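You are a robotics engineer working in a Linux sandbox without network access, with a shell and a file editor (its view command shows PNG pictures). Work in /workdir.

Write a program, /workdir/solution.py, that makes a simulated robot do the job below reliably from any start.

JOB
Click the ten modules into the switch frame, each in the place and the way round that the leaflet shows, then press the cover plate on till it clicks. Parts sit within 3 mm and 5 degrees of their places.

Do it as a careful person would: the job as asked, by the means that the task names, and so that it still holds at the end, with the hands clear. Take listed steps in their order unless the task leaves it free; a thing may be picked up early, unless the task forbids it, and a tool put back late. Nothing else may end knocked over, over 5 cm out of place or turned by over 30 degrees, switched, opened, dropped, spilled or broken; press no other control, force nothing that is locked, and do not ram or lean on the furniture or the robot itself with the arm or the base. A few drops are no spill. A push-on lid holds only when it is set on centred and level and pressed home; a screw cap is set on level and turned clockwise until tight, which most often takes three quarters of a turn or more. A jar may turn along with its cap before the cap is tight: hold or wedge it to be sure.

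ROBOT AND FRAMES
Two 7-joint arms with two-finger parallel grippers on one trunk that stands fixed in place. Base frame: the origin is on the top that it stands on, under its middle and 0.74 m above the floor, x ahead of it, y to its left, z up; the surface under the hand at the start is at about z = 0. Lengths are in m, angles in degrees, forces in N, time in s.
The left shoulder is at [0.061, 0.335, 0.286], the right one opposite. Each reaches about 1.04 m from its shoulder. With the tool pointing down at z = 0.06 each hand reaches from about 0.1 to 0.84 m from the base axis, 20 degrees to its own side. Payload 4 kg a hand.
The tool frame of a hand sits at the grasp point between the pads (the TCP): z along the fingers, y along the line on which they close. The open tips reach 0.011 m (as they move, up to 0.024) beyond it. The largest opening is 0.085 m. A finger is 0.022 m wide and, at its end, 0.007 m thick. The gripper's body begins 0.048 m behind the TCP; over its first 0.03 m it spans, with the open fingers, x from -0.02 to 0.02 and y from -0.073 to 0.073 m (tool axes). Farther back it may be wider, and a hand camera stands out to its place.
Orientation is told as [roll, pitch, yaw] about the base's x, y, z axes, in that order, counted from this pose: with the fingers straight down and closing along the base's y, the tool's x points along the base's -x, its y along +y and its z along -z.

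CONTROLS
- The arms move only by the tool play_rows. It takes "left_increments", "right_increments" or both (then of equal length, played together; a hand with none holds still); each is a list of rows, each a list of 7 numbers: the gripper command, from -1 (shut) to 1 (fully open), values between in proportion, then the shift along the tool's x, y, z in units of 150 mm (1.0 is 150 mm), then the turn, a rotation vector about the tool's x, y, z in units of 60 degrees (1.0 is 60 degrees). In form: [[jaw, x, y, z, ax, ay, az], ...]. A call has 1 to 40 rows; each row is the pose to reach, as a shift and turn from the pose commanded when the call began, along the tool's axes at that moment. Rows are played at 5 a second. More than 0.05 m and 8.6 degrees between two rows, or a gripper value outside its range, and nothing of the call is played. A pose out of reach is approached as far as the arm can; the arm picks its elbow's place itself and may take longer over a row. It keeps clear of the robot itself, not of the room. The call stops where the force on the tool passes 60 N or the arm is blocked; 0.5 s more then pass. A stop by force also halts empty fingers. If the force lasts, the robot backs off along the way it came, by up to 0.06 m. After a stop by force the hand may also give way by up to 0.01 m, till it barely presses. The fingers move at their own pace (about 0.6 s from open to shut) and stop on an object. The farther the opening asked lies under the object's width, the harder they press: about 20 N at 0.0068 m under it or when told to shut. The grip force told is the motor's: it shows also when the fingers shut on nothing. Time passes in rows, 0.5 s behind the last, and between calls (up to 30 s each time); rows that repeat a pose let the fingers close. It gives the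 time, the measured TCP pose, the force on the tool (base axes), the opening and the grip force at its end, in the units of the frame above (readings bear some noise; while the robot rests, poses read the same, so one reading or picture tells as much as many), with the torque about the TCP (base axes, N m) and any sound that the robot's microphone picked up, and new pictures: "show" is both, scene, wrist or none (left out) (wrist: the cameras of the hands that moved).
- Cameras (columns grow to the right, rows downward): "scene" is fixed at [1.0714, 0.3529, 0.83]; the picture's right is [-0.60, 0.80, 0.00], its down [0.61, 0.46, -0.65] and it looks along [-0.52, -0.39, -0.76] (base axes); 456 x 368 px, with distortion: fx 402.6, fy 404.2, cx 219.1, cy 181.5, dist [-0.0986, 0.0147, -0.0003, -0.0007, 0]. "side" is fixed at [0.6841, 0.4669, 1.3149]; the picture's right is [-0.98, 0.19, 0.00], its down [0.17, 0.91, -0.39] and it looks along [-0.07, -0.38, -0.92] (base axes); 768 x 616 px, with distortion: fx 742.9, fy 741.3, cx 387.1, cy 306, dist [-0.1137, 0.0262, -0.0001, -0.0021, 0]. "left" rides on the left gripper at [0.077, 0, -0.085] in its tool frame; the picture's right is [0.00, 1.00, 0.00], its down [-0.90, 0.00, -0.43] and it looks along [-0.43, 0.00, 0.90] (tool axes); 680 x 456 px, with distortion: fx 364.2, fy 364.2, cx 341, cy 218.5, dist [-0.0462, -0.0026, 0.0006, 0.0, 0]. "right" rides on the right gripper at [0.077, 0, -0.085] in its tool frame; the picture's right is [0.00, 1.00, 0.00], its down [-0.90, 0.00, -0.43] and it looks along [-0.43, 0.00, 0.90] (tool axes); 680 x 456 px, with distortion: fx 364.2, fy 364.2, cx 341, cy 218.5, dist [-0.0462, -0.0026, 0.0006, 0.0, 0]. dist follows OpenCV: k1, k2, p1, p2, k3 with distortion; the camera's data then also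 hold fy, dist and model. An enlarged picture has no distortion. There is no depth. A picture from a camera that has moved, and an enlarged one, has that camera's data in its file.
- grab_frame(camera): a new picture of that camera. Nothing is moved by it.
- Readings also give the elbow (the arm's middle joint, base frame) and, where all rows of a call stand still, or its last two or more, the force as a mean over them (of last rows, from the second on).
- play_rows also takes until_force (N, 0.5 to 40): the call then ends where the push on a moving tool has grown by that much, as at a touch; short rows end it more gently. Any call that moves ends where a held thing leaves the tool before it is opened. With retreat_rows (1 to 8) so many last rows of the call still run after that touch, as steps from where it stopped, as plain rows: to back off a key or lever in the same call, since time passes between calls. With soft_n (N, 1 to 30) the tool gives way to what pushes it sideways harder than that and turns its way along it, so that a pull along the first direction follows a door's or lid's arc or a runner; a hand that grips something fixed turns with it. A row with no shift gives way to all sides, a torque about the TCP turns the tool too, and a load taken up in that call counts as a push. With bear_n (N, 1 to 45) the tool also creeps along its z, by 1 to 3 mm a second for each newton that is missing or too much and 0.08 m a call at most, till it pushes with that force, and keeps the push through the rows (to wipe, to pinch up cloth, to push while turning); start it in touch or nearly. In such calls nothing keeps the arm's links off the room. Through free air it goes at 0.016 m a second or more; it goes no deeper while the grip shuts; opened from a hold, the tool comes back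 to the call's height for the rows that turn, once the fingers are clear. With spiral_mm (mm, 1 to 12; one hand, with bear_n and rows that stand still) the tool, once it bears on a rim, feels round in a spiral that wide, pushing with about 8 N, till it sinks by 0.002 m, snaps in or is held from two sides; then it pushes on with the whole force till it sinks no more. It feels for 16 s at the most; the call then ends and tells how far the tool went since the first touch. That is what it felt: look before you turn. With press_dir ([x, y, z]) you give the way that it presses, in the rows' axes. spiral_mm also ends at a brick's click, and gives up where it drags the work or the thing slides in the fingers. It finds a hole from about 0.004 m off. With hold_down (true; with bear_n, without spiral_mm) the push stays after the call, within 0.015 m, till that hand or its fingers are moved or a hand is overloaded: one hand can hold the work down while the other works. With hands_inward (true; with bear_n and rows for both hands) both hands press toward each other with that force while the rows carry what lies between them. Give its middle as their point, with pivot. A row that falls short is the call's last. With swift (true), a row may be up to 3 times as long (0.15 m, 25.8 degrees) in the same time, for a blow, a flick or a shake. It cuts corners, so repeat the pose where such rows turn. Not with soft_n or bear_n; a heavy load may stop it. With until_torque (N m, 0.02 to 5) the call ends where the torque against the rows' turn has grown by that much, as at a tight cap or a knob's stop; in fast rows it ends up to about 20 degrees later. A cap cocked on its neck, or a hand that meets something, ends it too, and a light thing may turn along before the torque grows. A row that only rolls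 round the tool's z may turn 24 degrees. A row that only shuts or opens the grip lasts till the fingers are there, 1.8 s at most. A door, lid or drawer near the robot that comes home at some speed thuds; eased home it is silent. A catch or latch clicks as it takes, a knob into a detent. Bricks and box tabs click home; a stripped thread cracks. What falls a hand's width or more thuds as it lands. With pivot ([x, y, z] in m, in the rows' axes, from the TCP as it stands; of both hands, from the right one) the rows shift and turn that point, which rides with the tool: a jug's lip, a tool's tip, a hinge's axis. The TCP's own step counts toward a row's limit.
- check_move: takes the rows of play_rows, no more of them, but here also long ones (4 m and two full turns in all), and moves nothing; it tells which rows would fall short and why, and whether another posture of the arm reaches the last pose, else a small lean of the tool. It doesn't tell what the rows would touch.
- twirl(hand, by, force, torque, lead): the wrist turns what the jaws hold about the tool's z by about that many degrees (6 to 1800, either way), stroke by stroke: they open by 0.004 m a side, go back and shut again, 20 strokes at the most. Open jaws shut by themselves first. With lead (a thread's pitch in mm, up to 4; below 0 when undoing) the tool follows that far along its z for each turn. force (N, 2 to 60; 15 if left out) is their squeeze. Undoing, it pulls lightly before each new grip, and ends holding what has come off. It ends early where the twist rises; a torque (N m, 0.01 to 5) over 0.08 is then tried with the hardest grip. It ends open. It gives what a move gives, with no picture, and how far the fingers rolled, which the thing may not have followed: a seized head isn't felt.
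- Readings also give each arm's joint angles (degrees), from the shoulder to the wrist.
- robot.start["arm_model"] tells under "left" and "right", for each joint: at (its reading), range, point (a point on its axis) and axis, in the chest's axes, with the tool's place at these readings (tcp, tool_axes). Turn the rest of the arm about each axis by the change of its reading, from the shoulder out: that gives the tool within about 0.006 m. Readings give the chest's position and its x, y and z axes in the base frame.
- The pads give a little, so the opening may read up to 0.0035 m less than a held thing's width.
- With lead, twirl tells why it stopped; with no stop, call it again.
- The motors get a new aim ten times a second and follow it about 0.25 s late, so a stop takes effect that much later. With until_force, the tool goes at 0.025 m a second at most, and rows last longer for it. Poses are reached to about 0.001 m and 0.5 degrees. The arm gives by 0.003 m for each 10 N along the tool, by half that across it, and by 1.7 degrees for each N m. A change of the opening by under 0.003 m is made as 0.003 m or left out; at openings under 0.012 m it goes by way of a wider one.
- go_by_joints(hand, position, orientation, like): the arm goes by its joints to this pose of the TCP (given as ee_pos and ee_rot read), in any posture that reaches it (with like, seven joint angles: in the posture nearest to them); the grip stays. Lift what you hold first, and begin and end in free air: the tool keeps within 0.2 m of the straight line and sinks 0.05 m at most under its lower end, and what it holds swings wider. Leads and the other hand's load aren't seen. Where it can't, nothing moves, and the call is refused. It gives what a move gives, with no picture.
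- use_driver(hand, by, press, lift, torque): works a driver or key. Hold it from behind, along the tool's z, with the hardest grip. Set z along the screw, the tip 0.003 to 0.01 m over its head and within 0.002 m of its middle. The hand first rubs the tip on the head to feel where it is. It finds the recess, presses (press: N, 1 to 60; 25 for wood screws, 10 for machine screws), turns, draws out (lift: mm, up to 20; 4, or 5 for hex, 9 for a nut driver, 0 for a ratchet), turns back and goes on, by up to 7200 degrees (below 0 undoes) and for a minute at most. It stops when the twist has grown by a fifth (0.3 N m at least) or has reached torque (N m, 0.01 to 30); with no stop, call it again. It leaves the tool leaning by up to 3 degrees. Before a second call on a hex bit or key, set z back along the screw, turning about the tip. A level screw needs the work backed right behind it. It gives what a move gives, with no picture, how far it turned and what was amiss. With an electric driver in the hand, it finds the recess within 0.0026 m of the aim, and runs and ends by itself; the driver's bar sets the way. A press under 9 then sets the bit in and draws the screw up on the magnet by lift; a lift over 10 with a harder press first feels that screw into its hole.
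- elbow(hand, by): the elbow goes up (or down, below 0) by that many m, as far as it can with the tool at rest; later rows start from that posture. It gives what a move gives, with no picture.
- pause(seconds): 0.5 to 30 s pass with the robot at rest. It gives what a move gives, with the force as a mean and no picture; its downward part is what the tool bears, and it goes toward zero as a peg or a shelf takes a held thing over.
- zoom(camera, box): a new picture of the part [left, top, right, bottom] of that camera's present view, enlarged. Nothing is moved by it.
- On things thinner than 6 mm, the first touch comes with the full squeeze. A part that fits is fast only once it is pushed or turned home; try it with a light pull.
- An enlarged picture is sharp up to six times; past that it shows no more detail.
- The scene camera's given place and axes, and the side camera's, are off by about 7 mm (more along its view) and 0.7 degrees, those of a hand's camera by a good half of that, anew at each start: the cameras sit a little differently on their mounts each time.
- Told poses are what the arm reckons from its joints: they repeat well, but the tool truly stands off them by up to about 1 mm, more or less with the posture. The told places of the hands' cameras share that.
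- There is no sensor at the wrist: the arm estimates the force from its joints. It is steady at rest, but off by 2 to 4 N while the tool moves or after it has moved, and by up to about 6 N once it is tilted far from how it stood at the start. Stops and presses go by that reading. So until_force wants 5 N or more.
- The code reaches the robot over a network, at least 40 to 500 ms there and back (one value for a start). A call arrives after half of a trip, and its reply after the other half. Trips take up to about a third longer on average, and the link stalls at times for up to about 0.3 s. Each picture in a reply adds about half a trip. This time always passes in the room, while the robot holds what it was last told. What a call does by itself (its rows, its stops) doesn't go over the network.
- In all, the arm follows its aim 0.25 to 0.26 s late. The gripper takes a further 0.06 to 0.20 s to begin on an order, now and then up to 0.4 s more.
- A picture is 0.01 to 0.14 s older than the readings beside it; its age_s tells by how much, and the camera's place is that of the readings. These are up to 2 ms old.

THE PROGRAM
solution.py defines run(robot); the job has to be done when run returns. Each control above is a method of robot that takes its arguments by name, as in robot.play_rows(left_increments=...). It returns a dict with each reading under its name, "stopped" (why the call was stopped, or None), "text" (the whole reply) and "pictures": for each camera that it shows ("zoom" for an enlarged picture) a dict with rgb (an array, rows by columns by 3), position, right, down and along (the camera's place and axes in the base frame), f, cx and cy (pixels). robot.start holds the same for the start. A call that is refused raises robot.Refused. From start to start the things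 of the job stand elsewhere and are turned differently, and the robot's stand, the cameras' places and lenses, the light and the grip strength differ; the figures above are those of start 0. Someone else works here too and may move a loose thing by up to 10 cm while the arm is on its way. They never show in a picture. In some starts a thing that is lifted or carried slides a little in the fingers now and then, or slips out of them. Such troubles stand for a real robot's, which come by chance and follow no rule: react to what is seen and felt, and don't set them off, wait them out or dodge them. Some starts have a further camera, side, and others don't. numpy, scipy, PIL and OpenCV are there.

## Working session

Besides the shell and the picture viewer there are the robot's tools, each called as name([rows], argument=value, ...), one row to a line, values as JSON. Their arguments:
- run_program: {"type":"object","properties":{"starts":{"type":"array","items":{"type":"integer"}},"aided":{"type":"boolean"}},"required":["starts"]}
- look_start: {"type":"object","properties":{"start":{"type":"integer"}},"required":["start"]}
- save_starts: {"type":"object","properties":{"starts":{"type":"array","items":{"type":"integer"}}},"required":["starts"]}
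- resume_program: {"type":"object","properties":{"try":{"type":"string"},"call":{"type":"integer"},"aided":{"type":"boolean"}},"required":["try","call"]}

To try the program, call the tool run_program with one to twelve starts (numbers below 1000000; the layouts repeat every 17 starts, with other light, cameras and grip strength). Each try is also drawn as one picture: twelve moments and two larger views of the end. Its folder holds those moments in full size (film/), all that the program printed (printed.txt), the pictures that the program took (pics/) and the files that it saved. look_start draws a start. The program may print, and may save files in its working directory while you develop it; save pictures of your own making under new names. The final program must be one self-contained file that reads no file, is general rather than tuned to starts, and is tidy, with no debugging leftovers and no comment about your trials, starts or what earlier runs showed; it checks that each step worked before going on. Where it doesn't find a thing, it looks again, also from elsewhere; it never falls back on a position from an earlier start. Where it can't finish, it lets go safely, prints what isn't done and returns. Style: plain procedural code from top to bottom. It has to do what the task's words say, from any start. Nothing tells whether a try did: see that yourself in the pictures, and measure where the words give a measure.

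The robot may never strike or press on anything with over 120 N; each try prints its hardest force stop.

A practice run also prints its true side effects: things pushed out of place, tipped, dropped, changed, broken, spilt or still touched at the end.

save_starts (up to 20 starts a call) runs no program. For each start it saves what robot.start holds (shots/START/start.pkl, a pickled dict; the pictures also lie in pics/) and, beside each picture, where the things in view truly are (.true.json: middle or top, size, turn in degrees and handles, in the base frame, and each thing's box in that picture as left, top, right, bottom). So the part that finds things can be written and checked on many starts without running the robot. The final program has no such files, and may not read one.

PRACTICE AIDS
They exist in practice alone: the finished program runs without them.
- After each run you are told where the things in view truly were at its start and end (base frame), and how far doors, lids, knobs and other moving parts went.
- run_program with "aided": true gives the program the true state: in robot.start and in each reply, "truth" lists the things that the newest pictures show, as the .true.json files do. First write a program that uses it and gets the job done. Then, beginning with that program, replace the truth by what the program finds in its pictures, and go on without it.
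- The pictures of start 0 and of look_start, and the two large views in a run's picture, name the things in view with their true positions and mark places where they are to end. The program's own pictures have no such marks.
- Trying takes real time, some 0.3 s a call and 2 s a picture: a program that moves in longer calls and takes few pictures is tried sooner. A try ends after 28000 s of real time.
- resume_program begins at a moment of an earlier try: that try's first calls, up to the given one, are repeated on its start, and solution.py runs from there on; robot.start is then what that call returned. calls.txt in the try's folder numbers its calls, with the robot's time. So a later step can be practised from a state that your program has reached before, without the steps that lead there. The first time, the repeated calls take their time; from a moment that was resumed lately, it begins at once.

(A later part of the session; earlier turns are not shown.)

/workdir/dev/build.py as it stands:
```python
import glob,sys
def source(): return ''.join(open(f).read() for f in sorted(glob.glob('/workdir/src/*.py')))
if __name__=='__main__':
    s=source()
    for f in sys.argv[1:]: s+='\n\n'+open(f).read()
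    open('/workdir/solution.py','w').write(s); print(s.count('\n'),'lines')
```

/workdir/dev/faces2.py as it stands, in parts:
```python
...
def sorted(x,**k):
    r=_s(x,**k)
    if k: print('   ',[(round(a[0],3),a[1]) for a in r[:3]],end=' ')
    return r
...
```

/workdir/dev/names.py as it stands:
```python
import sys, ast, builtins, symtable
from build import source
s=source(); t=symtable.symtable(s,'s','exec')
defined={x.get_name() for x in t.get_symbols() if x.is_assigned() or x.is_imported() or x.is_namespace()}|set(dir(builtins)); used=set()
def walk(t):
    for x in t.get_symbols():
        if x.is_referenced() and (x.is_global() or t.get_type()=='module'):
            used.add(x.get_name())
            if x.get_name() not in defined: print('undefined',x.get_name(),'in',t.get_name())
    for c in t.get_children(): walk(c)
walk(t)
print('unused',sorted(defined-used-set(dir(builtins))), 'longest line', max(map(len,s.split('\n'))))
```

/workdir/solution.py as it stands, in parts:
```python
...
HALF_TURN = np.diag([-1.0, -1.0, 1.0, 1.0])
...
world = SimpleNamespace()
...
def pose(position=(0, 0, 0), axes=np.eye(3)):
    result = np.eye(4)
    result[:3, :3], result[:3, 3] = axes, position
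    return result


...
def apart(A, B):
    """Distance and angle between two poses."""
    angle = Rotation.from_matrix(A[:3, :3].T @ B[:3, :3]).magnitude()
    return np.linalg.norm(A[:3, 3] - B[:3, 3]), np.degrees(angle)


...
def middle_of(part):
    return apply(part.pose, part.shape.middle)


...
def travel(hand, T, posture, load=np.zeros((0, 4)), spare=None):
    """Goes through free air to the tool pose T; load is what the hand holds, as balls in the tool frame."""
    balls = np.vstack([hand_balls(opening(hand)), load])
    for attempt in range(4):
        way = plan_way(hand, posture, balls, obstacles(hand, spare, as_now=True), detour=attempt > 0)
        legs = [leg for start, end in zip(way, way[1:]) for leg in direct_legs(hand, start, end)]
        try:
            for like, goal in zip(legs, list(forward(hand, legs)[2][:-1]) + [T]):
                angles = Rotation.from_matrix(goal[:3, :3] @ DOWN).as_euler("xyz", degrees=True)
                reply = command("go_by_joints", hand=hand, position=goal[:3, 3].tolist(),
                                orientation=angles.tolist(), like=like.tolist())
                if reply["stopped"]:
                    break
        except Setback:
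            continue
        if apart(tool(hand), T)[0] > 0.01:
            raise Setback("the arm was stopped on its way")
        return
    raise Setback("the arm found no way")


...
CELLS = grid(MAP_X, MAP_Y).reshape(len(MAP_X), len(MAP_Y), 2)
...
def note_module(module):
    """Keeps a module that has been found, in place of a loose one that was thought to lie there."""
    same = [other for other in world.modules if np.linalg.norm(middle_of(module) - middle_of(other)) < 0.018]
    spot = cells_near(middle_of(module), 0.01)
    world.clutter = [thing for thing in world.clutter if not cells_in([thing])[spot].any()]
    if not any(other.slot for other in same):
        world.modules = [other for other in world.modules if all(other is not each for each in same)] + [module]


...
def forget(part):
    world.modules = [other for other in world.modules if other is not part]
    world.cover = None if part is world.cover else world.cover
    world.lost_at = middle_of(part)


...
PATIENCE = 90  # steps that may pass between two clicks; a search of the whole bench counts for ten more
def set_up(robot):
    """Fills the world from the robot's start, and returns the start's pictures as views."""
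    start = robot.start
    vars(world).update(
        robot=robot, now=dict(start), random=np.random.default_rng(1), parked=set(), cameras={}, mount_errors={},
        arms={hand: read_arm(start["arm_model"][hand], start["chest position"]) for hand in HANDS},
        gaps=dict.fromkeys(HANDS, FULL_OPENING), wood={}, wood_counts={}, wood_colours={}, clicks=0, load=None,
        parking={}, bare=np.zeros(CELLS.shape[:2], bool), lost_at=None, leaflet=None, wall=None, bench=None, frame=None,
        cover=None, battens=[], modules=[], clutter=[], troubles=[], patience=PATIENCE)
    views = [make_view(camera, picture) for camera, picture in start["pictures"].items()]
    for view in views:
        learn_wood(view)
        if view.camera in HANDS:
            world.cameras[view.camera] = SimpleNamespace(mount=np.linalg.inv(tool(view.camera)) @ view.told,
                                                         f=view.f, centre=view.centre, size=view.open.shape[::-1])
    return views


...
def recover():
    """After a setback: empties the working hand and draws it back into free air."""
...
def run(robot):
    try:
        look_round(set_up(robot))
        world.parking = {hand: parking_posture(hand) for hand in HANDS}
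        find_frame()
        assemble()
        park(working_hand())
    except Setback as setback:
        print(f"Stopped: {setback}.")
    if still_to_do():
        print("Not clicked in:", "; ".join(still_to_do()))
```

```bash
cd /workdir && cp -r src src_v4 && cp solution.py solution_v4.py && cat dev/ed.py && grep -n "lost_at" src/* && python3 - <<'E'
import sys; sys.path.insert(0,'dev')
from ed import sub
import glob
def where(s):
    r=[f for f in glob.glob('src/*') if s in open(f).read()]
    assert len(r)==1,(s,r)
    return r[0]
def rep(old,new):
    f=where(old); t=open(f).read(); assert t.count(old)==1; open(f,'w').write(t.replace(old,new))
rep('''    world.lost_at = middle_of(part)
''','''    world.lost_at, world.lost_pose = middle_of(part), part.pose
''')
rep('''    """Keeps a module that has been found, in place of a loose one that was thought to lie there."""
''','''    """Keeps a module that has been found, in place of a loose one that was thought to lie there.

    Until its face tells otherwise, an upright one is taken to stand the same way round as the part last lost.
    """
    if module.way == "upright" and apart(module.pose, world.lost_pose)[1] > 90:
        module.pose = module.pose @ HALF_TURN
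''')
rep('''        parking={}, bare=np.zeros(CELLS.shape[:2], bool), lost_at=None, leaflet=None, wall=None, bench=None, frame=None,
        cover=None, battens=[], modules=[], clutter=[], troubles=[], patience=PATIENCE)
''','''        parking={}, bare=np.zeros(CELLS.shape[:2], bool), lost_at=None, lost_pose=pose(), leaflet=None, wall=None,
        bench=None, frame=None, cover=None, battens=[], modules=[], clutter=[], troubles=[], patience=PATIENCE)
''')
rep('''        except Setback:
            recover()
''','''        except Setback as setback:
            print(f"Trying again: {setback}.")
            recover()
''')
E
python3 dev/names.py; python3 dev/build.py; diff solution_v4.py solution.py
```

```text
def sub(f,a,b):
    f='/workdir/'+f; s=open(f).read(); assert s.count(a)==1,(f,s.count(a),a); open(f,'w').write(s.replace(a,b))
src/70_handle.py:198:    world.lost_at = middle_of(part)
src/90_run.py:15:        parking={}, bare=np.zeros(CELLS.shape[:2], bool), lost_at=None, leaflet=None, wall=None, bench=None, frame=None,
src/90_run.py:68:    if world.lost_at is not None:
src/90_run.py:69:        focus, world.lost_at = world.lost_at, None
unused ['run'] longest line 120
2153 lines
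1272c1272,1277
<     """Keeps a module that has been found, in place of a loose one that was thought to lie there."""
---
>     """Keeps a module that has been found, in place of a loose one that was thought to lie there.
> 
>     Until its face tells otherwise, an upright one is taken to stand the same way round as the part last lost.
>     """
>     if module.way == "upright" and apart(module.pose, world.lost_pose)[1] > 90:
>         module.pose = module.pose @ HALF_TURN
1500c1505
<     world.lost_at = middle_of(part)
---
>     world.lost_at, world.lost_pose = middle_of(part), part.pose
2041,2042c2046,2047
<         parking={}, bare=np.zeros(CELLS.shape[:2], bool), lost_at=None, leaflet=None, wall=None, bench=None, frame=None,
<         cover=None, battens=[], modules=[], clutter=[], troubles=[], patience=PATIENCE)
---
>         parking={}, bare=np.zeros(CELLS.shape[:2], bool), lost_at=None, lost_pose=pose(), leaflet=None, wall=None,
>         bench=None, frame=None, cover=None, battens=[], modules=[], clutter=[], troubles=[], patience=PATIENCE)
2132c2137,2138
<         except Setback:
---
>         except Setback as setback:
>             print(f"Trying again: {setback}.")
```

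run_program(starts=[680001,680004,680005,680006,680007,680008,680009,680011,680012,680013,680014,680016], aided=false)

```text
start 680001: the program ran to its end; ended at 1142 s after 561 calls; force stops 0; side effects: none; picture: runs/034_start680001/film.png
truly, at the start (base frame, m): light switch middle [0.351, -0.309, 0.011], turned 90.0 degrees; light switch middle [0.436, -0.047, 0.011], turned 13.0 degrees; fan regulator middle [0.589, -0.113, 0.022], turned 34.0 degrees; light switch middle [0.545, 0.142, 0.011], turned -135.0 degrees; light switch middle [0.134, -0.069, 0.011], turned 142.0 degrees; power switch middle [0.41, -0.149, 0.011], turned -154.0 degrees; indicator module middle [0.269, 0.141, 0.011], turned -168.0 degrees; socket module middle [0.815, 0.023, 0.016], turned 92.0 degrees; blank module middle [0.346, -0.152, 0.01], turned -170.0 degrees; charger module middle [0.495, -0.107, 0.01], turned 0.0 degrees; cover plate middle [0.907, -0.132, 0.022], turned -164.0 degrees; leaflet middle [0.679, -0.346, 0.133], turned -178.0 degrees; insulating tape roll middle [0.16, -0.378, 0.009], turned -180.0 degrees
truly, at the end (base frame, m): light switch middle [0.564, -0.014, 0.044], turned 180.0 degrees; light switch middle [0.654, -0.014, 0.044], turned -180.0 degrees; fan regulator middle [0.62, -0.014, 0.048], turned -180.0 degrees; light switch middle [0.676, -0.014, 0.044], turned 180.0 degrees; light switch middle [0.586, -0.014, 0.044], turned -180.0 degrees; power switch middle [0.676, 0.058, 0.044], turned -180.0 degrees; indicator module middle [0.654, 0.058, 0.043], turned -180.0 degrees; socket module middle [0.62, 0.058, 0.042], turned 180.0 degrees; blank module middle [0.586, 0.058, 0.042], turned 180.0 degrees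; charger module middle [0.564, 0.058, 0.042], turned 180.0 degrees; cover plate middle [0.62, 0.022, 0.052], turned 180.0 degrees; insulating tape roll middle [0.16, -0.378, 0.009], turned -180.0 degrees

start 680004: the program ran to its end; ended at 1003 s after 557 calls; force stops 0; side effects: none; picture: runs/034_start680004/film.png
truly, at the start (base frame, m): light switch middle [0.779, -0.132, 0.011], turned 28.0 degrees; light switch middle [0.4, -0.333, 0.011], turned 44.0 degrees; fan regulator middle [0.188, -0.092, 0.022], turned 127.0 degrees; light switch middle [0.219, 0.003, 0.011], turned -88.0 degrees; light switch middle [0.429, -0.072, 0.011], turned 72.0 degrees; power switch middle [0.285, 0.082, 0.011], turned 5.0 degrees; indicator module middle [0.34, -0.14, 0.011], turned -48.0 degrees; socket module middle [0.758, 0.196, 0.016], turned 132.0 degrees; blank module middle [0.503, -0.183, 0.01], turned 15.0 degrees; charger module middle [0.455, 0.155, 0.01], turned 19.0 degrees; cover plate middle [0.93, 0.014, 0.022], turned 173.0 degrees; leaflet middle [0.659, -0.346, 0.133], turned -180.0 degrees; insulating tape roll middle [0.16, -0.378, 0.009], turned -180.0 degrees
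truly, at the end (base frame, m): light switch middle [0.654, -0.014, 0.044], turned -180.0 degrees; light switch middle [0.564, -0.014, 0.044], turned -180.0 degrees; fan regulator middle [0.62, -0.014, 0.048], turned -180.0 degrees; light switch middle [0.586, -0.014, 0.044], turned -180.0 degrees; light switch middle [0.676, -0.014, 0.044], turned -180.0 degrees; power switch middle [0.676, 0.058, 0.044], turned -180.0 degrees; indicator module middle [0.654, 0.058, 0.043], turned -180.0 degrees; socket module middle [0.62, 0.058, 0.042], turned -180.0 degrees; blank module middle [0.586, 0.058, 0.042], turned -180.0 degrees; charger module middle [0.564, 0.058, 0.042], turned -180.0 degrees; cover plate middle [0.62, 0.022, 0.052], turned 180.0 degrees; insulating tape roll middle [0.16, -0.378, 0.009], turned -180.0 degrees

start 680005: the program ran to its end; ended at 1218 s after 593 calls; force stops 0; side effects: none; picture: runs/034_start680005/film.png
truly, at the start (base frame, m): light switch middle [0.647, -0.2, 0.011], turned 83.0 degrees; light switch middle [0.575, 0.202, 0.011], turned -109.0 degrees; fan regulator middle [0.242, -0.028, 0.022], turned 24.0 degrees; light switch middle [0.226, -0.207, 0.011], turned 150.0 degrees; light switch middle [0.472, -0.206, 0.011], turned -60.0 degrees; power switch middle [0.612, -0.135, 0.011], turned 99.0 degrees; indicator module middle [0.309, -0.239, 0.011], turned -22.0 degrees; socket module middle [0.788, 0.103, 0.016], turned 41.0 degrees; blank module middle [0.472, 0.008, 0.01], turned -100.0 degrees; charger module middle [0.349, 0.037, 0.01], turned 80.0 degrees; cover plate middle [0.85, -0.107, 0.022], turned 146.0 degrees; leaflet middle [0.593, -0.348, 0.133], turned -179.0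 degrees; insulating tape roll middle [0.16, -0.378, 0.009], turned -180.0 degrees
truly, at the end (base frame, m): light switch middle [0.586, -0.014, 0.044], turned 180.0 degrees; light switch middle [0.676, -0.014, 0.044], turned 180.0 degrees; fan regulator middle [0.62, -0.014, 0.048], turned -180.0 degrees; light switch middle [0.564, -0.014, 0.044], turned 180.0 degrees; light switch middle [0.654, -0.014, 0.044], turned 180.0 degrees; power switch middle [0.676, 0.058, 0.044], turned -180.0 degrees; indicator module middle [0.654, 0.058, 0.043], turned 180.0 degrees; socket module middle [0.62, 0.058, 0.042], turned 180.0 degrees; blank module middle [0.586, 0.058, 0.042], turned 180.0 degrees; charger module middle [0.564, 0.058, 0.042], turned 180.0 degrees; cover plate middle [0.62, 0.022, 0.052], turned 180.0 degrees; insulating tape roll middle [0.16, -0.378, 0.009], turned -180.0 degrees; leaflet middle [0.593, -0.348, 0.133], turned -179.0 degrees

start 680006: the program ran to its end; ended at 1576 s after 760 calls; force stops 0; side effects: none; picture: runs/034_start680006/film.png
truly, at the start (base frame, m): light switch middle [0.334, -0.274, 0.011], turned -79.0 degrees; light switch middle [0.307, -0.166, 0.011], turned -104.0 degrees; fan regulator middle [0.491, -0.095, 0.022], turned 4.0 degrees; light switch middle [0.399, -0.124, 0.011], turned -18.0 degrees; light switch middle [0.5, 0.194, 0.011], turned 143.0 degrees; power switch middle [0.225, 0.127, 0.011], turned 11.0 degrees; indicator module middle [0.485, -0.166, 0.011], turned 52.0 degrees; socket module middle [0.708, -0.117, 0.016], turned 64.0 degrees; blank module middle [0.572, 0.135, 0.01], turned -118.0 degrees; charger module middle [0.29, 0.083, 0.01], turned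 -37.0 degrees; cover plate middle [0.863, -0.092, 0.022], turned -171.0 degrees; leaflet middle [0.62, -0.347, 0.133], turned -180.0 degrees; insulating tape roll middle [0.16, -0.378, 0.009], turned -180.0 degrees
truly, at the end (base frame, m): light switch middle [0.586, -0.014, 0.044], turned -180.0 degrees; light switch middle [0.564, -0.014, 0.044], turned -180.0 degrees; fan regulator middle [0.62, -0.014, 0.048], turned 180.0 degrees; light switch middle [0.654, -0.014, 0.044], turned 180.0 degrees; light switch middle [0.676, -0.014, 0.044], turned -180.0 degrees; power switch middle [0.676, 0.058, 0.044], turned 180.0 degrees; indicator module middle [0.654, 0.058, 0.043], turned -180.0 degrees; socket module middle [0.62, 0.058, 0.042], turned -180.0 degrees; blank module middle [0.586, 0.058, 0.042], turned 180.0 degrees; charger module middle [0.564, 0.058, 0.042], turned 180.0 degrees; cover plate middle [0.62, 0.022, 0.052], turned 180.0 degrees; insulating tape roll middle [0.16, -0.378, 0.009], turned -180.0 degrees
Trying again: the arm was stopped on its way.
Trying again: the arm was stopped on its way.
Trying again: the arm was stopped on its way.

start 680007: the program ran to its end; ended at 1082 s after 565 calls; force stops 0; side effects: none; picture: runs/034_start680007/film.png
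truly, at the start (base frame, m): light switch middle [0.706, -0.158, 0.011], turned 82.0 degrees; light switch middle [0.239, 0.095, 0.011], turned -61.0 degrees; fan regulator middle [0.469, 0.036, 0.022], turned 52.0 degrees; light switch middle [0.627, -0.176, 0.011], turned 37.0 degrees; light switch middle [0.303, 0.024, 0.011], turned -97.0 degrees; power switch middle [0.386, -0.103, 0.011], turned -97.0 degrees; indicator module middle [0.46, -0.148, 0.011], turned -109.0 degrees; socket module middle [0.762, 0.108, 0.016], turned -65.0 degrees; blank module middle [0.561, -0.094, 0.01], turned -116.0 degrees; charger module middle [0.47, -0.055, 0.01], turned 54.0 degrees; cover plate middle [0.891, -0.095, 0.022], turned 168.0 degrees; leaflet middle [0.579, -0.341, 0.133], turned 179.0 degrees; insulating tape roll middle [0.16, -0.378, 0.009], turned -180.0 degrees
truly, at the end (base frame, m): light switch middle [0.654, -0.014, 0.044], turned 180.0 degrees; light switch middle [0.564, -0.014, 0.044], turned -180.0 degrees; fan regulator middle [0.62, -0.014, 0.048], turned 180.0 degrees; light switch middle [0.586, -0.014, 0.044], turned 180.0 degrees; light switch middle [0.676, -0.014, 0.044], turned 180.0 degrees; power switch middle [0.676, 0.058, 0.044], turned -180.0 degrees; indicator module middle [0.654, 0.058, 0.043], turned -180.0 degrees; socket module middle [0.62, 0.058, 0.042], turned -180.0 degrees; blank module middle [0.586, 0.058, 0.042], turned 180.0 degrees; charger module middle [0.564, 0.058, 0.042], turned 180.0 degrees; cover plate middle [0.62, 0.022, 0.052], turned 180.0 degrees; insulating tape roll middle [0.16, -0.378, 0.009], turned -180.0 degrees; leaflet middle [0.579, -0.341, 0.133], turned 179.0 degrees

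start 680008: the program ran to its end; ended at 1094 s after 597 calls; force stops 0; side effects: none; picture: runs/034_start680008/film.png
truly, at the start (base frame, m): light switch middle [0.447, 0.227, 0.011], turned 90.0 degrees; light switch middle [0.245, -0.078, 0.011], turned 159.0 degrees; fan regulator middle [0.455, -0.02, 0.022], turned -98.0 degrees; light switch middle [0.579, -0.086, 0.011], turned -88.0 degrees; light switch middle [0.686, -0.119, 0.011], turned 179.0 degrees; power switch middle [0.34, -0.121, 0.011], turned -55.0 degrees; indicator module middle [0.497, -0.135, 0.011], turned -162.0 degrees; socket module middle [0.816, 0.059, 0.016], turned 124.0 degrees; blank module middle [0.588, -0.19, 0.01], turned 51.0 degrees; charger module middle [0.289, 0.075, 0.01], turned 81.0 degrees; cover plate middle [0.919, -0.118, 0.022], turned 149.0 degrees; leaflet middle [0.616, -0.347, 0.133], turned -179.0 degrees; insulating tape roll middle [0.16, -0.378, 0.009], turned -180.0 degrees
truly, at the end (base frame, m): light switch middle [0.564, -0.014, 0.044], turned -180.0 degrees; light switch middle [0.586, -0.014, 0.044], turned -180.0 degrees; fan regulator middle [0.62, -0.014, 0.048], turned -180.0 degrees; light switch middle [0.676, -0.014, 0.044], turned -180.0 degrees; light switch middle [0.654, -0.014, 0.044], turned -180.0 degrees; power switch middle [0.676, 0.058, 0.044], turned -180.0 degrees; indicator module middle [0.654, 0.058, 0.043], turned -180.0 degrees; socket module middle [0.62, 0.058, 0.042], turned -180.0 degrees; blank module middle [0.586, 0.058, 0.042], turned -180.0 degrees; charger module middle [0.564, 0.058, 0.042], turned -180.0 degrees; cover plate middle [0.62, 0.022, 0.052], turned -180.0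 degrees; insulating tape roll middle [0.16, -0.378, 0.009], turned -180.0 degrees
Trying again: a part is not where it was.

start 680009: the program ran to its end; ended at 1205 s after 674 calls; force stops 0; side effects: none; picture: runs/034_start680009/film.png
truly, at the start (base frame, m): light switch middle [0.664, -0.121, 0.011], turned -173.0 degrees; light switch middle [0.151, -0.068, 0.011], turned 130.0 degrees; fan regulator middle [0.405, 0.127, 0.022], turned -171.0 degrees; light switch middle [0.516, -0.193, 0.011], turned -135.0 degrees; light switch middle [0.426, -0.04, 0.011], turned -143.0 degrees; power switch middle [0.396, 0.033, 0.011], turned -75.0 degrees; indicator module middle [0.537, -0.117, 0.011], turned 22.0 degrees; socket module middle [0.795, 0.121, 0.016], turned 76.0 degrees; blank module middle [0.296, -0.23, 0.01], turned 31.0 degrees; charger module middle [0.291, -0.088, 0.01], turned -85.0 degrees; cover plate middle [0.824, -0.069, 0.022], turned -178.0 degrees; leaflet middle [0.627, -0.342, 0.133], turned -179.0 degrees
truly, at the end (base frame, m): light switch middle [0.676, -0.014, 0.044], turned -180.0 degrees; light switch middle [0.564, -0.014, 0.044], turned -180.0 degrees; fan regulator middle [0.62, -0.014, 0.048], turned 180.0 degrees; light switch middle [0.586, -0.014, 0.044], turned -180.0 degrees; light switch middle [0.654, -0.014, 0.044], turned -180.0 degrees; power switch middle [0.676, 0.058, 0.044], turned -180.0 degrees; indicator module middle [0.654, 0.058, 0.043], turned -180.0 degrees; socket module middle [0.62, 0.058, 0.042], turned 180.0 degrees; blank module middle [0.586, 0.058, 0.042], turned -180.0 degrees; charger module middle [0.564, 0.058, 0.042], turned -180.0 degrees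; cover plate middle [0.62, 0.022, 0.052], turned 180.0 degrees; insulating tape roll middle [0.16, -0.378, 0.009], turned -180.0 degrees
Trying again: the part has slipped out of the fingers.
Trying again: the part has slipped out of the fingers.
Trying again: the part has slipped out of the fingers.
Trying again: the part has slipped out of the fingers.

start 680011: the program ran to its end; ended at 1121 s after 582 calls; force stops 0; side effects: none; picture: runs/034_start680011/film.png
truly, at the start (base frame, m): light switch middle [0.341, -0.142, 0.011], turned 146.0 degrees; light switch middle [0.342, 0.168, 0.011], turned 57.0 degrees; fan regulator middle [0.176, 0.12, 0.022], turned -139.0 degrees; light switch middle [0.333, -0.216, 0.011], turned -156.0 degrees; light switch middle [0.572, 0.211, 0.011], turned 85.0 degrees; power switch middle [0.309, -0.077, 0.011], turned 82.0 degrees; indicator module middle [0.421, -0.068, 0.011], turned -63.0 degrees; socket module middle [0.767, 0.143, 0.016], turned 19.0 degrees; blank module middle [0.429, -0.216, 0.01], turned 156.0 degrees; charger module middle [0.609, -0.106, 0.01], turned -12.0 degrees; cover plate middle [0.869, -0.094, 0.022], turned -159.0 degrees; leaflet middle [0.72, -0.34, 0.133], turned -180.0 degrees
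truly, at the end (base frame, m): light switch middle [0.654, -0.014, 0.044], turned 180.0 degrees; light switch middle [0.564, -0.014, 0.044], turned -180.0 degrees; fan regulator middle [0.62, -0.014, 0.048], turned -180.0 degrees; light switch middle [0.586, -0.014, 0.044], turned 180.0 degrees; light switch middle [0.676, -0.014, 0.044], turned 180.0 degrees; power switch middle [0.676, 0.058, 0.044], turned 180.0 degrees; indicator module middle [0.654, 0.058, 0.043], turned -180.0 degrees; socket module middle [0.62, 0.058, 0.042], turned 180.0 degrees; blank module middle [0.586, 0.058, 0.042], turned 180.0 degrees; charger module middle [0.564, 0.058, 0.042], turned -180.0 degrees; cover plate middle [0.62, 0.022, 0.052], turned 180.0 degrees; insulating tape roll middle [0.16, -0.378, 0.009], turned -180.0 degrees

start 680012: the program ran to its end; ended at 1052 s after 568 calls; force stops 0; side effects: none; picture: runs/034_start680012/film.png
truly, at the start (base frame, m): light switch middle [0.251, -0.103, 0.011], turned 22.0 degrees; light switch middle [0.408, -0.119, 0.011], turned 179.0 degrees; fan regulator middle [0.173, -0.025, 0.022], turned -61.0 degrees; light switch middle [0.454, 0.197, 0.011], turned -77.0 degrees; light switch middle [0.399, -0.016, 0.011], turned 102.0 degrees; power switch middle [0.645, -0.143, 0.011], turned -63.0 degrees; indicator module middle [0.315, -0.24, 0.011], turned -33.0 degrees; socket module middle [0.746, -0.126, 0.016], turned 14.0 degrees; blank module middle [0.333, 0.121, 0.01], turned 3.0 degrees; charger module middle [0.325, -0.079, 0.01], turned 162.0 degrees; cover plate middle [0.945, -0.022, 0.022], turned 166.0 degrees; leaflet middle [0.652, -0.332, 0.133], turned -180.0 degrees
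truly, at the end (base frame, m): light switch middle [0.564, -0.014, 0.044], turned 180.0 degrees; light switch middle [0.676, -0.014, 0.044], turned -180.0 degrees; fan regulator middle [0.62, -0.014, 0.048], turned -180.0 degrees; light switch middle [0.586, -0.014, 0.044], turned -180.0 degrees; light switch middle [0.654, -0.014, 0.044], turned -180.0 degrees; power switch middle [0.676, 0.058, 0.044], turned -180.0 degrees; indicator module middle [0.654, 0.058, 0.043], turned -180.0 degrees; socket module middle [0.62, 0.058, 0.042], turned -180.0 degrees; blank module middle [0.586, 0.058, 0.042], turned 180.0 degrees; charger module middle [0.564, 0.058, 0.042], turned 180.0 degrees; cover plate middle [0.62, 0.022, 0.052], turned 180.0 degrees; insulating tape roll middle [0.16, -0.378, 0.009], turned -180.0 degrees

start 680013: the program ran to its end; ended at 1166 s after 564 calls; force stops 0; side effects: none; picture: runs/034_start680013/film.png
truly, at the start (base frame, m): light switch middle [0.538, -0.191, 0.011], turned 35.0 degrees; light switch middle [0.132, -0.08, 0.011], turned 174.0 degrees; fan regulator middle [0.261, 0.066, 0.022], turned -164.0 degrees; light switch middle [0.103, -0.154, 0.011], turned -171.0 degrees; light switch middle [0.384, -0.184, 0.011], turned 42.0 degrees; power switch middle [0.408, -0.106, 0.011], turned -105.0 degrees; indicator module middle [0.276, -0.047, 0.011], turned 85.0 degrees; socket module middle [0.568, 0.182, 0.016], turned -51.0 degrees; blank module middle [0.203, -0.161, 0.01], turned -129.0 degrees; charger module middle [0.269, 0.181, 0.01], turned 167.0 degrees; cover plate middle [0.642, -0.063, 0.022], turned -178.0 degrees; leaflet middle [0.419, -0.353, 0.133], turned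 179.0 degrees; batten rest middle [0.642, -0.063, 0.009], turned 179.0 degrees
truly, at the end (base frame, m): light switch middle [0.476, -0.014, 0.044], turned -180.0 degrees; light switch middle [0.386, -0.014, 0.044], turned -180.0 degrees; fan regulator middle [0.42, -0.014, 0.048], turned -180.0 degrees; light switch middle [0.364, -0.014, 0.044], turned -180.0 degrees; light switch middle [0.454, -0.014, 0.044], turned -180.0 degrees; power switch middle [0.476, 0.058, 0.044], turned -180.0 degrees; indicator module middle [0.454, 0.058, 0.043], turned -180.0 degrees; socket module middle [0.42, 0.058, 0.042], turned -180.0 degrees; blank module middle [0.386, 0.058, 0.042], turned -180.0 degrees; charger module middle [0.364, 0.058, 0.042], turned 180.0 degrees; cover plate middle [0.42, 0.022, 0.052], turned -180.0 degrees; leaflet middle [0.419, -0.353, 0.133], turned 179.0 degrees

start 680014: the program ran to its end; ended at 1523 s after 747 calls; force stops 0; side effects: none; picture: runs/034_start680014/film.png
truly, at the start (base frame, m): light switch middle [0.357, -0.14, 0.011], turned -8.0 degrees; light switch middle [0.245, -0.045, 0.011], turned -92.0 degrees; fan regulator middle [0.338, -0.226, 0.022], turned 72.0 degrees; light switch middle [0.631, -0.191, 0.011], turned 118.0 degrees; light switch middle [0.376, 0.019, 0.011], turned -136.0 degrees; power switch middle [0.665, -0.086, 0.011], turned 176.0 degrees; indicator module middle [0.477, -0.03, 0.011], turned -14.0 degrees; socket module middle [0.932, 0.082, 0.016], turned 155.0 degrees; blank module middle [0.532, -0.121, 0.01], turned 45.0 degrees; charger module middle [0.442, 0.249, 0.01], turned -26.0 degrees; cover plate middle [0.908, -0.128, 0.022], turned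 176.0 degrees; leaflet middle [0.62, -0.346, 0.133], turned -180.0 degrees; insulating tape roll middle [0.16, -0.378, 0.009], turned -180.0 degrees
truly, at the end (base frame, m): light switch middle [0.654, -0.014, 0.044], turned -180.0 degrees; light switch middle [0.564, -0.014, 0.044], turned -180.0 degrees; fan regulator middle [0.62, -0.014, 0.048], turned -180.0 degrees; light switch middle [0.586, -0.014, 0.044], turned -180.0 degrees; light switch middle [0.676, -0.014, 0.044], turned -180.0 degrees; power switch middle [0.676, 0.058, 0.044], turned -180.0 degrees; indicator module middle [0.654, 0.058, 0.043], turned -180.0 degrees; socket module middle [0.62, 0.058, 0.042], turned -180.0 degrees; blank module middle [0.586, 0.058, 0.042], turned -180.0 degrees; charger module middle [0.564, 0.058, 0.042], turned -180.0 degrees; cover plate middle [0.62, 0.022, 0.052], turned -180.0 degrees; insulating tape roll middle [0.16, -0.378, 0.009], turned -180.0 degrees
Trying again: the hand met something.
Trying again: the part is not between the fingers.

start 680016: the program ran to its end; ended at 1298 s after 635 calls; force stops 0; side effects: none; picture: runs/034_start680016/film.png
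truly, at the start (base frame, m): light switch middle [0.332, 0.073, 0.011], turned -31.0 degrees; light switch middle [0.125, 0.116, 0.011], turned 18.0 degrees; fan regulator middle [0.07, -0.097, 0.022], turned 145.0 degrees; light switch middle [0.504, 0.139, 0.011], turned 136.0 degrees; light switch middle [0.162, 0.01, 0.011], turned 88.0 degrees; power switch middle [0.396, 0.103, 0.011], turned -167.0 degrees; indicator module middle [0.379, -0.013, 0.011], turned 58.0 degrees; socket module middle [0.562, 0.2, 0.016], turned -169.0 degrees; blank module middle [0.405, -0.201, 0.01], turned -50.0 degrees; charger module middle [0.209, 0.136, 0.01], turned 139.0 degrees; cover plate middle [0.547, 0.419, 0.022], turned -150.0 degrees; leaflet middle [0.613, -0.019, 0.133], turned -135.0 degrees; batten rest middle [0.547, 0.419, 0.009], turned -153.0 degrees; insulating tape roll middle [0.31, -0.366, 0.009], turned -135.0 degrees
truly, at the end (base frame, m): light switch middle [0.401, 0.24, 0.044], turned -135.0 degrees; light switch middle [0.338, 0.177, 0.044], turned -135.0 degrees; fan regulator middle [0.378, 0.216, 0.048], turned -135.0 degrees; light switch middle [0.417, 0.256, 0.044], turned -135.0 degrees; light switch middle [0.354, 0.193, 0.044], turned -135.0 degrees; power switch middle [0.366, 0.307, 0.044], turned -135.0 degrees; indicator module middle [0.351, 0.291, 0.043], turned -135.0 degrees; socket module middle [0.327, 0.267, 0.042], turned -135.0 degrees; blank module middle [0.303, 0.243, 0.042], turned -135.0 degrees; charger module middle [0.287, 0.228, 0.042], turned -135.0 degrees; cover plate middle [0.352, 0.242, 0.052], turned -135.0 degrees; insulating tape roll middle [0.31, -0.366, 0.009], turned -135.0 degrees
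```

```bash
cd /workdir; for s in 680006 680008 680009 680014; do d=runs/034_start$s; echo "$d: $(grep grab_frame $d/calls.txt | awk '{printf "%s(%ds) ", $1, $2}')"; ls $d/pics | grep -E "(left|right).png" | tr '\n' ' '; echo; done; grep -h -B2 -A1 "stopped on its way\|hand met something" runs/032_*/log.txt | cut -c1-200 | head -60
```

```text
runs/034_start680006: 3(11s) 26(90s) 267(598s) 273(611s) 321(707s) 426(920s) 436(942s) 507(1081s) 517(1102s) 
000_left.png 000_right.png 005_left.png 037_right.png 309_left.png 315_left.png 366_left.png 476_right.png 486_right.png 560_right.png 570_right.png 
runs/034_start680008: 3(12s) 26(88s) 52(140s) 270(537s) 
000_left.png 000_right.png 005_right.png 036_left.png 069_left.png 312_right.png 
runs/034_start680009: 3(11s) 26(84s) 47(121s) 49(125s) 71(168s) 412(766s) 430(804s) 437(820s) 479(886s) 
000_left.png 000_right.png 005_left.png 035_right.png 061_left.png 063_left.png 090_right.png 461_left.png 480_right.png 487_left.png 531_right.png 
runs/034_start680014: 3(11s) 26(89s) 48(140s) 474(1007s) 476(1010s) 479(1017s) 485(1033s) 487(1038s) 489(1044s) 492(1052s) 494(1057s) 497(1065s) 499(1071s) 501(1077s) 503(1080s) 545(1143s) 548(1151s) 550(1156s) 553(1165s) 555(1174s) 558(1182s) 565(1202s) 567(1206s) 569(1211s) 571(1214s) 
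000_left.png 000_right.png 005_left.png 037_right.png 065_left.png 526_left.png 528_left.png 531_right.png 537_right.png 539_right.png 541_right.png 545_left.png 547_left.png 550_right.png 552_right.png 554_right.png 556_right.png 599_left.png 602_right.png 604_right.png 607_left.png 610_left.png 613_right.png 620_right.png 622_right.png 624_right.png 626_right.png 
[66 177s]  vias 1
[67 179s] go_by_joints stopped (right hand): the held thing left the tool; the commanded pose is now the measured []
[67 179s] travel SETBACK the arm was stopped on its way
[67 179s] recovered None
--
[174 352s]  vias 1
[175 358s] go_by_joints stopped (left hand): the held thing left the tool; the commanded pose is now the measured  ['heard: thud']
[175 358s] travel SETBACK the arm was stopped on its way
[175 358s] recovered None
--
[313 622s]  vias 1
[314 624s] go_by_joints stopped (left hand): the held thing left the tool; the commanded pose is now the measured  []
[314 624s] travel SETBACK the arm was stopped on its way
[314 624s] recovered None
--
[391 754s]  vias 1
[392 755s] go_by_joints stopped (left hand): the held thing left the tool; the commanded pose is now the measured  []
[392 755s] travel SETBACK the arm was stopped on its way
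[392 755s] recovered None
--
[59 154s]  vias 1
[60 157s] go_by_joints stopped (right hand): the held thing left the tool; the commanded pose is now the measured []
[60 157s] travel SETBACK the arm was stopped on its way
[60 157s] recovered None
--
[476 980s]  slide {'step': 0.012, 'rest': 0} [-0.5 -0.2  0.9] z 106.9 F [0.7, 1.5, -3.0] gap 0.0445
[477 985s] go_by_joints stopped (left hand): the held thing left the tool; the commanded pose is now the measured  []
[477 985s] travel SETBACK the arm was stopped on its way
[477 985s] recovered None
--
[522 1067s] play_rows stopped in row 3 (left hand): the held thing left the tool; the commanded pose is now the  []
[522 1067s]  slide {} [ 0.4  0.5 -0.6] z 109.4 F [-0.3, 2.0, -0.8] gap 0.0143
[522 1067s] next_step SETBACK the hand met something
[523 1068s]  slide {'step': 0.012, 'rest': 1} [-0.2  0.3  0.4] z 130.5 F [0.4, 0.3, -1.5] gap 0.0
```

View /workdir/runs/034_start680006/film.png

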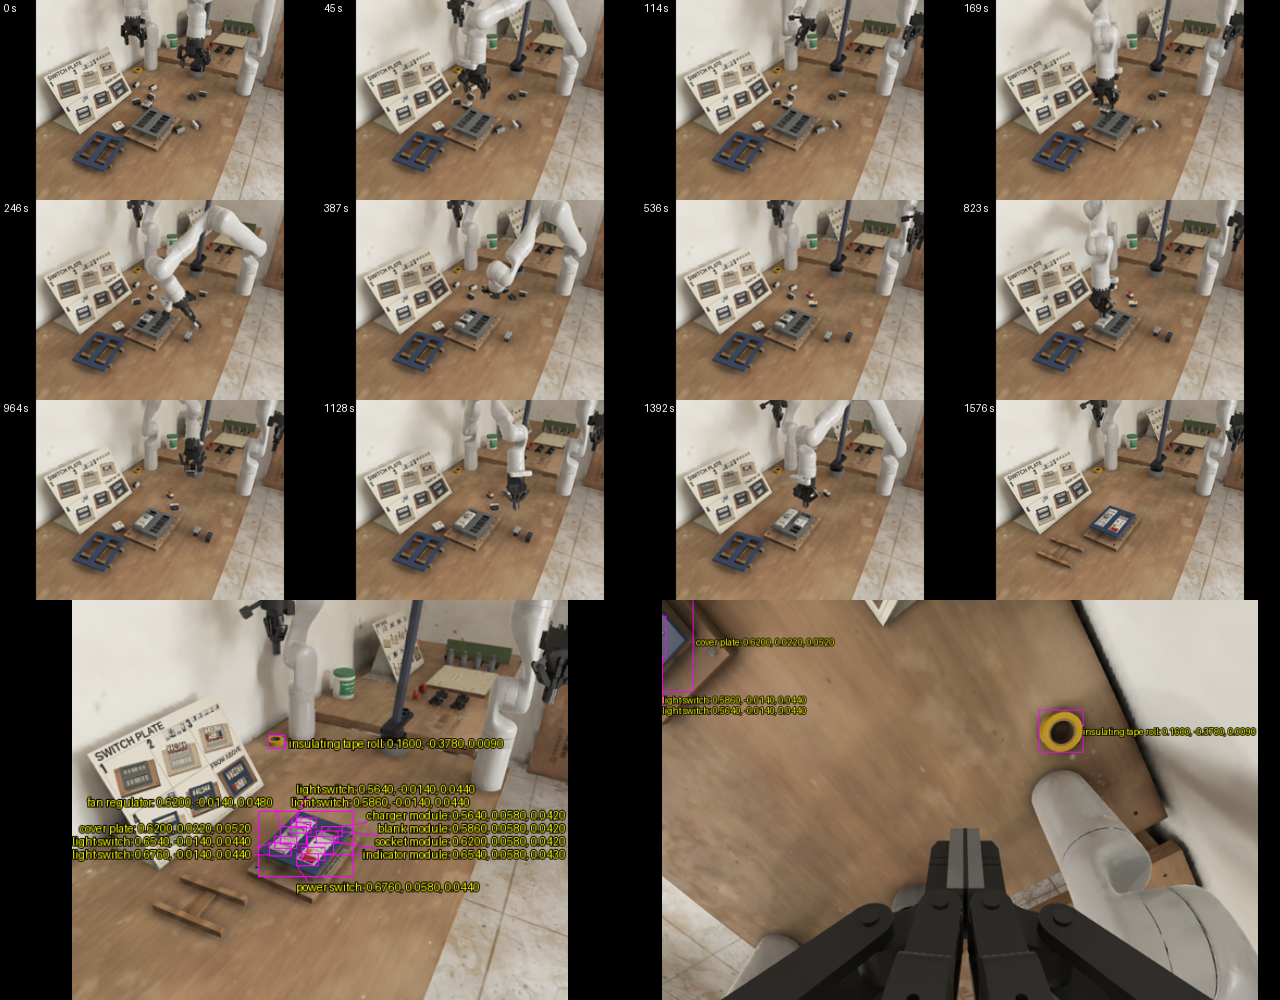

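```bash
cd /workdir && python3 - <<'E'
import glob,cv2,numpy as np
def mont(s,ranges,out,size=200,cols=8):
    fs=[f for f in sorted(glob.glob(f'runs/034_start{s}/pics/*.png')) if any(a<=int(f.split('/')[-1][:3])<=b for a,b in ranges)]
    tiles=[]
    for f in fs:
        im=cv2.resize(cv2.imread(f),(size,size),interpolation=cv2.INTER_AREA)
        cv2.putText(im,f.split('/')[-1][:-4],(2,14),0,0.5,(0,255,255),1)
        tiles.append(im)
    print(len(tiles))
    while len(tiles)%cols: tiles.append(np.zeros_like(tiles[0]))
    cv2.imwrite(out,np.vstack([np.hstack(tiles[i:i+cols]) for i in range(0,len(tiles),cols)]))
mont(680014,[(505,660)],'/tmp/m14.png',160,10)
mont(680006,[(292,322),(350,372),(462,490),(545,575)],'/tmp/m06.png',160,10)
E
sed -n 455,476p runs/034_start680014/calls.txt | tr '\n' ';'; echo; sed -n 530,547p runs/034_start680014/calls.txt | tr '\n' ';'
```

```text
85
31
455 964.7 s zoom;456 966.7 s play_rows;457 968.7 s play_rows;458 971.5 s play_rows;459 974.4 s play_rows;460 976.7 s play_rows;461 978.1 s play_rows;462 979.7 s play_rows;463 982.7 s go_by_joints;464 983.0 s zoom;465 984.7 s play_rows;466 987.4 s play_rows;467 989.3 s play_rows;468 991.1 s play_rows;469 995.5 s go_by_joints;470 999.9 s go_by_joints;471 1001.4 s play_rows;472 1002.8 s play_rows;473 1007.0 s go_by_joints;474 1007.4 s grab_frame;475 1010.2 s go_by_joints;476 1010.6 s grab_frame;
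530 1109.4 s zoom;531 1110.0 s zoom;532 1110.4 s zoom;533 1110.9 s zoom;534 1122.6 s go_by_joints;535 1124.2 s play_rows;536 1128.1 s go_by_joints;537 1128.5 s zoom;538 1130.1 s play_rows;539 1133.0 s play_rows;540 1134.8 s play_rows;541 1136.7 s play_rows;542 1138.9 s play_rows;543 1140.2 s play_rows;544 1143.0 s go_by_joints;545 1143.3 s grab_frame;546 1146.3 s go_by_joints;547 1150.8 s go_by_joints;
```

View /tmp/m14.png

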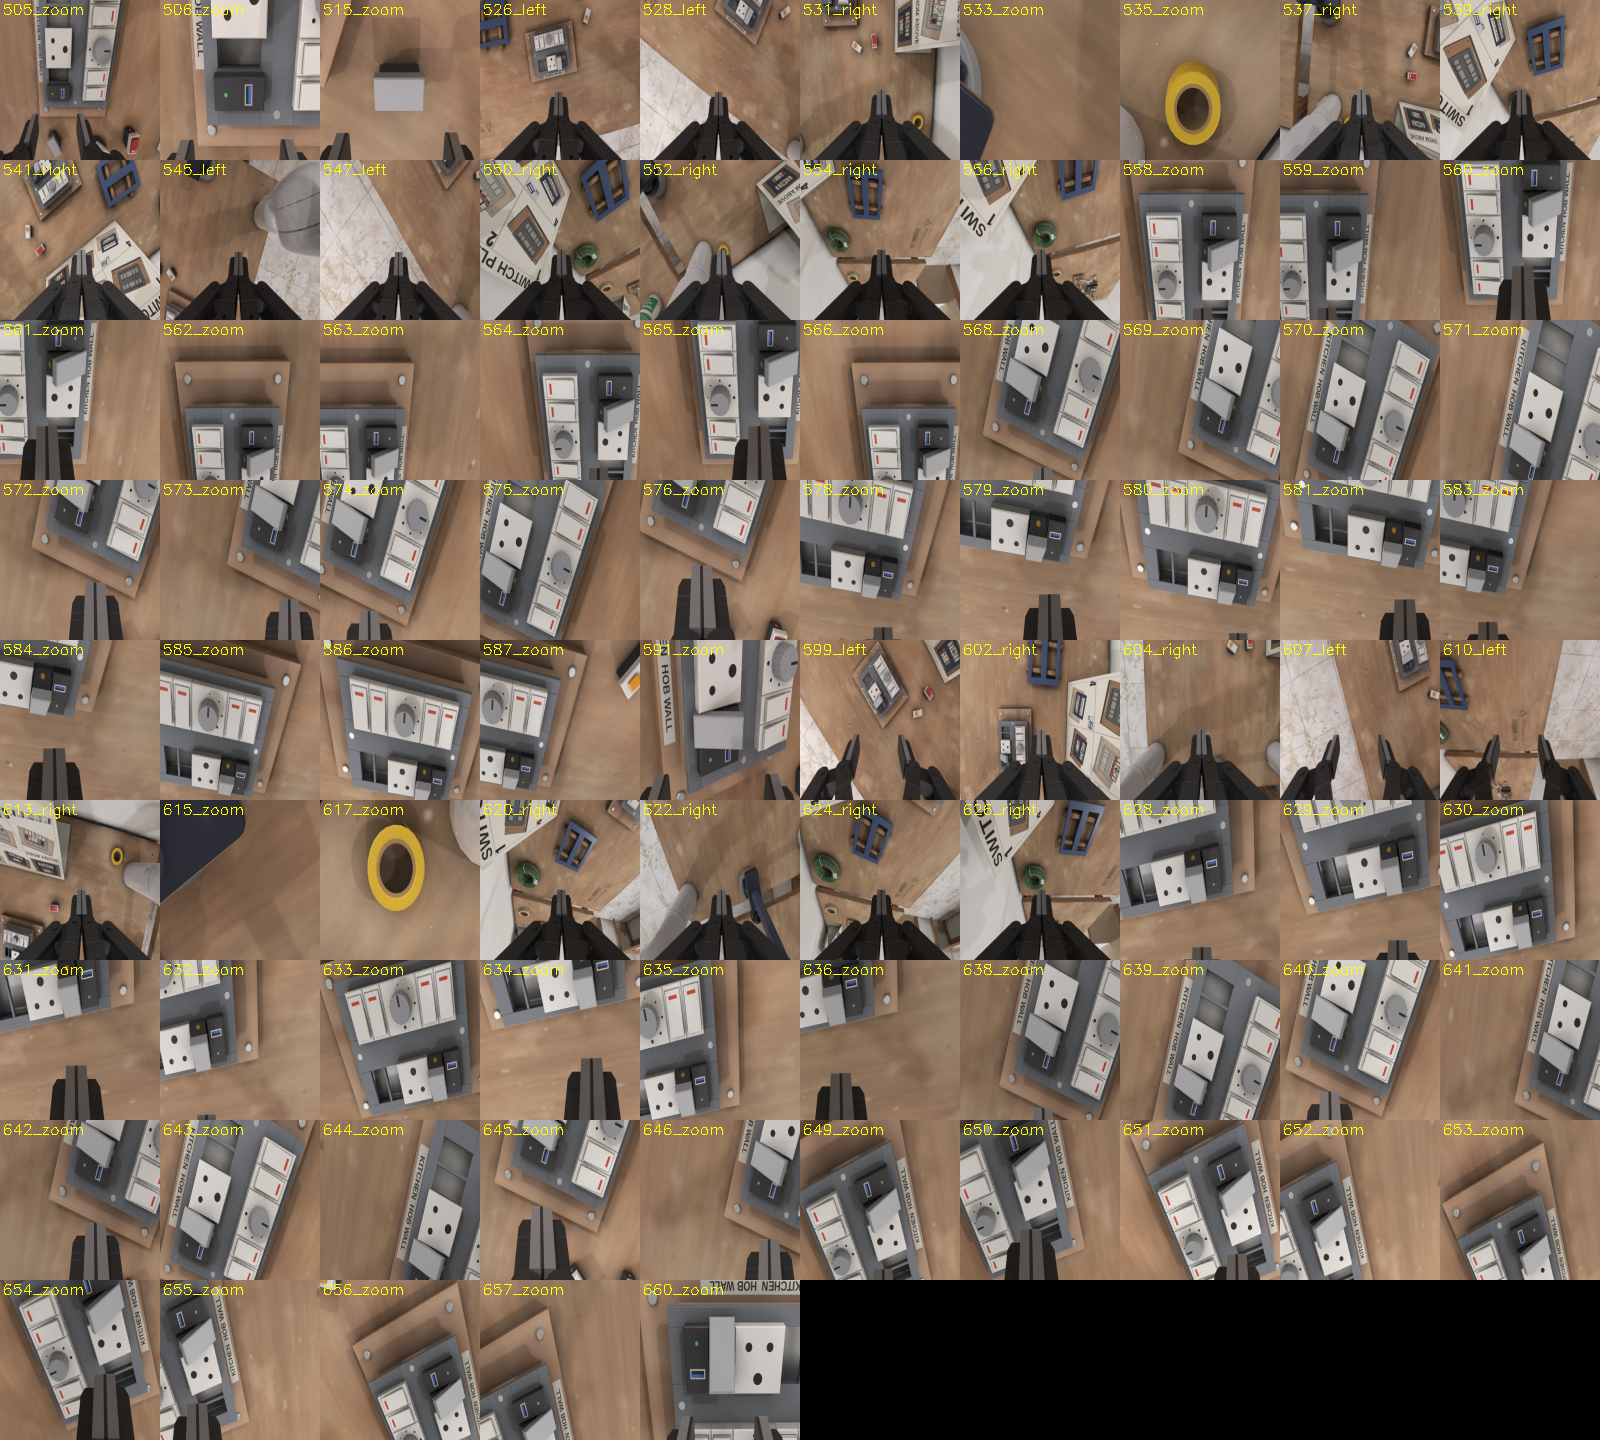

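View /tmp/m06.png

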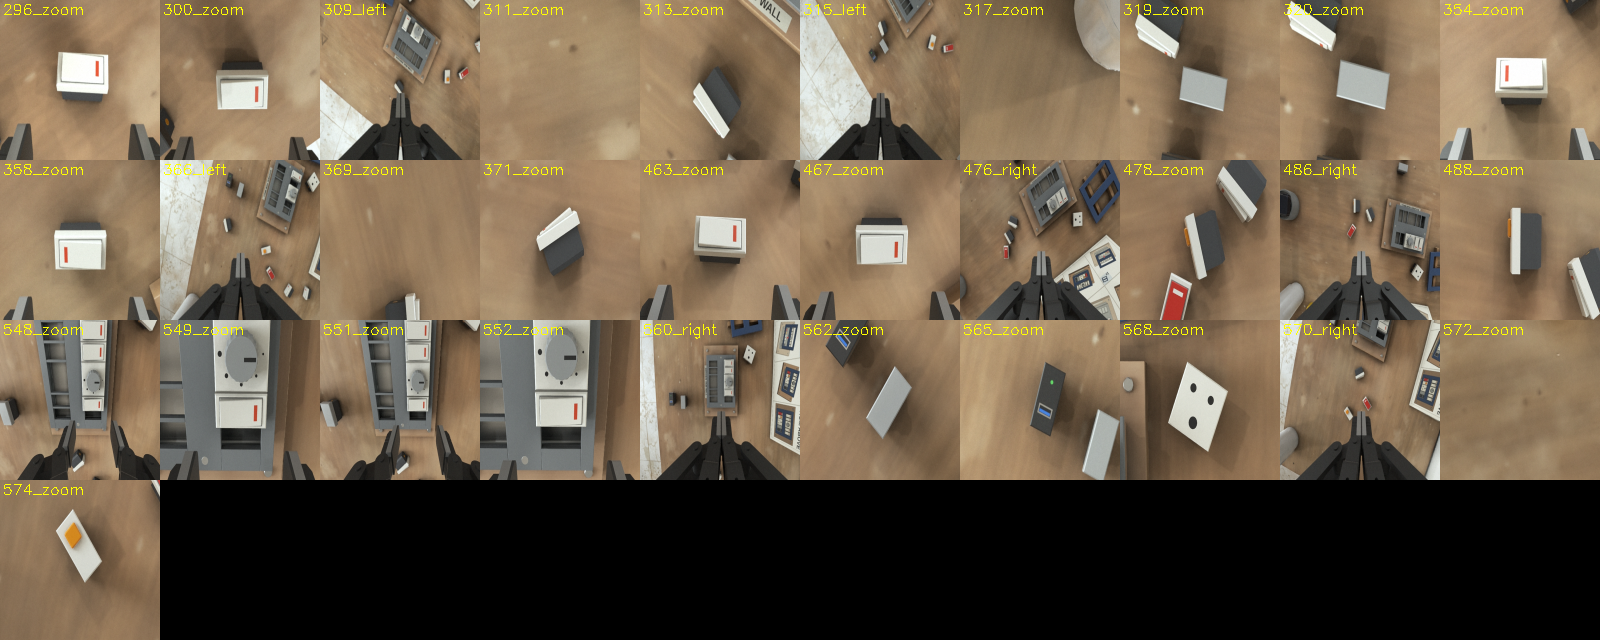

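```bash
cd /workdir && cmp solution.py runs/034_start680016/solution.py && echo same && grep -n -i -E "DEV\b|pickle|[^_a-z.]open\(|truth|imwrite|trial|np\.load" solution.py; grep -n "print(" solution.py
```

```text
same
2138:            print(f"Trying again: {setback}.")
2151:        print(f"Stopped: {setback}.")
2153:        print("Not clicked in:", "; ".join(still_to_do()))
```

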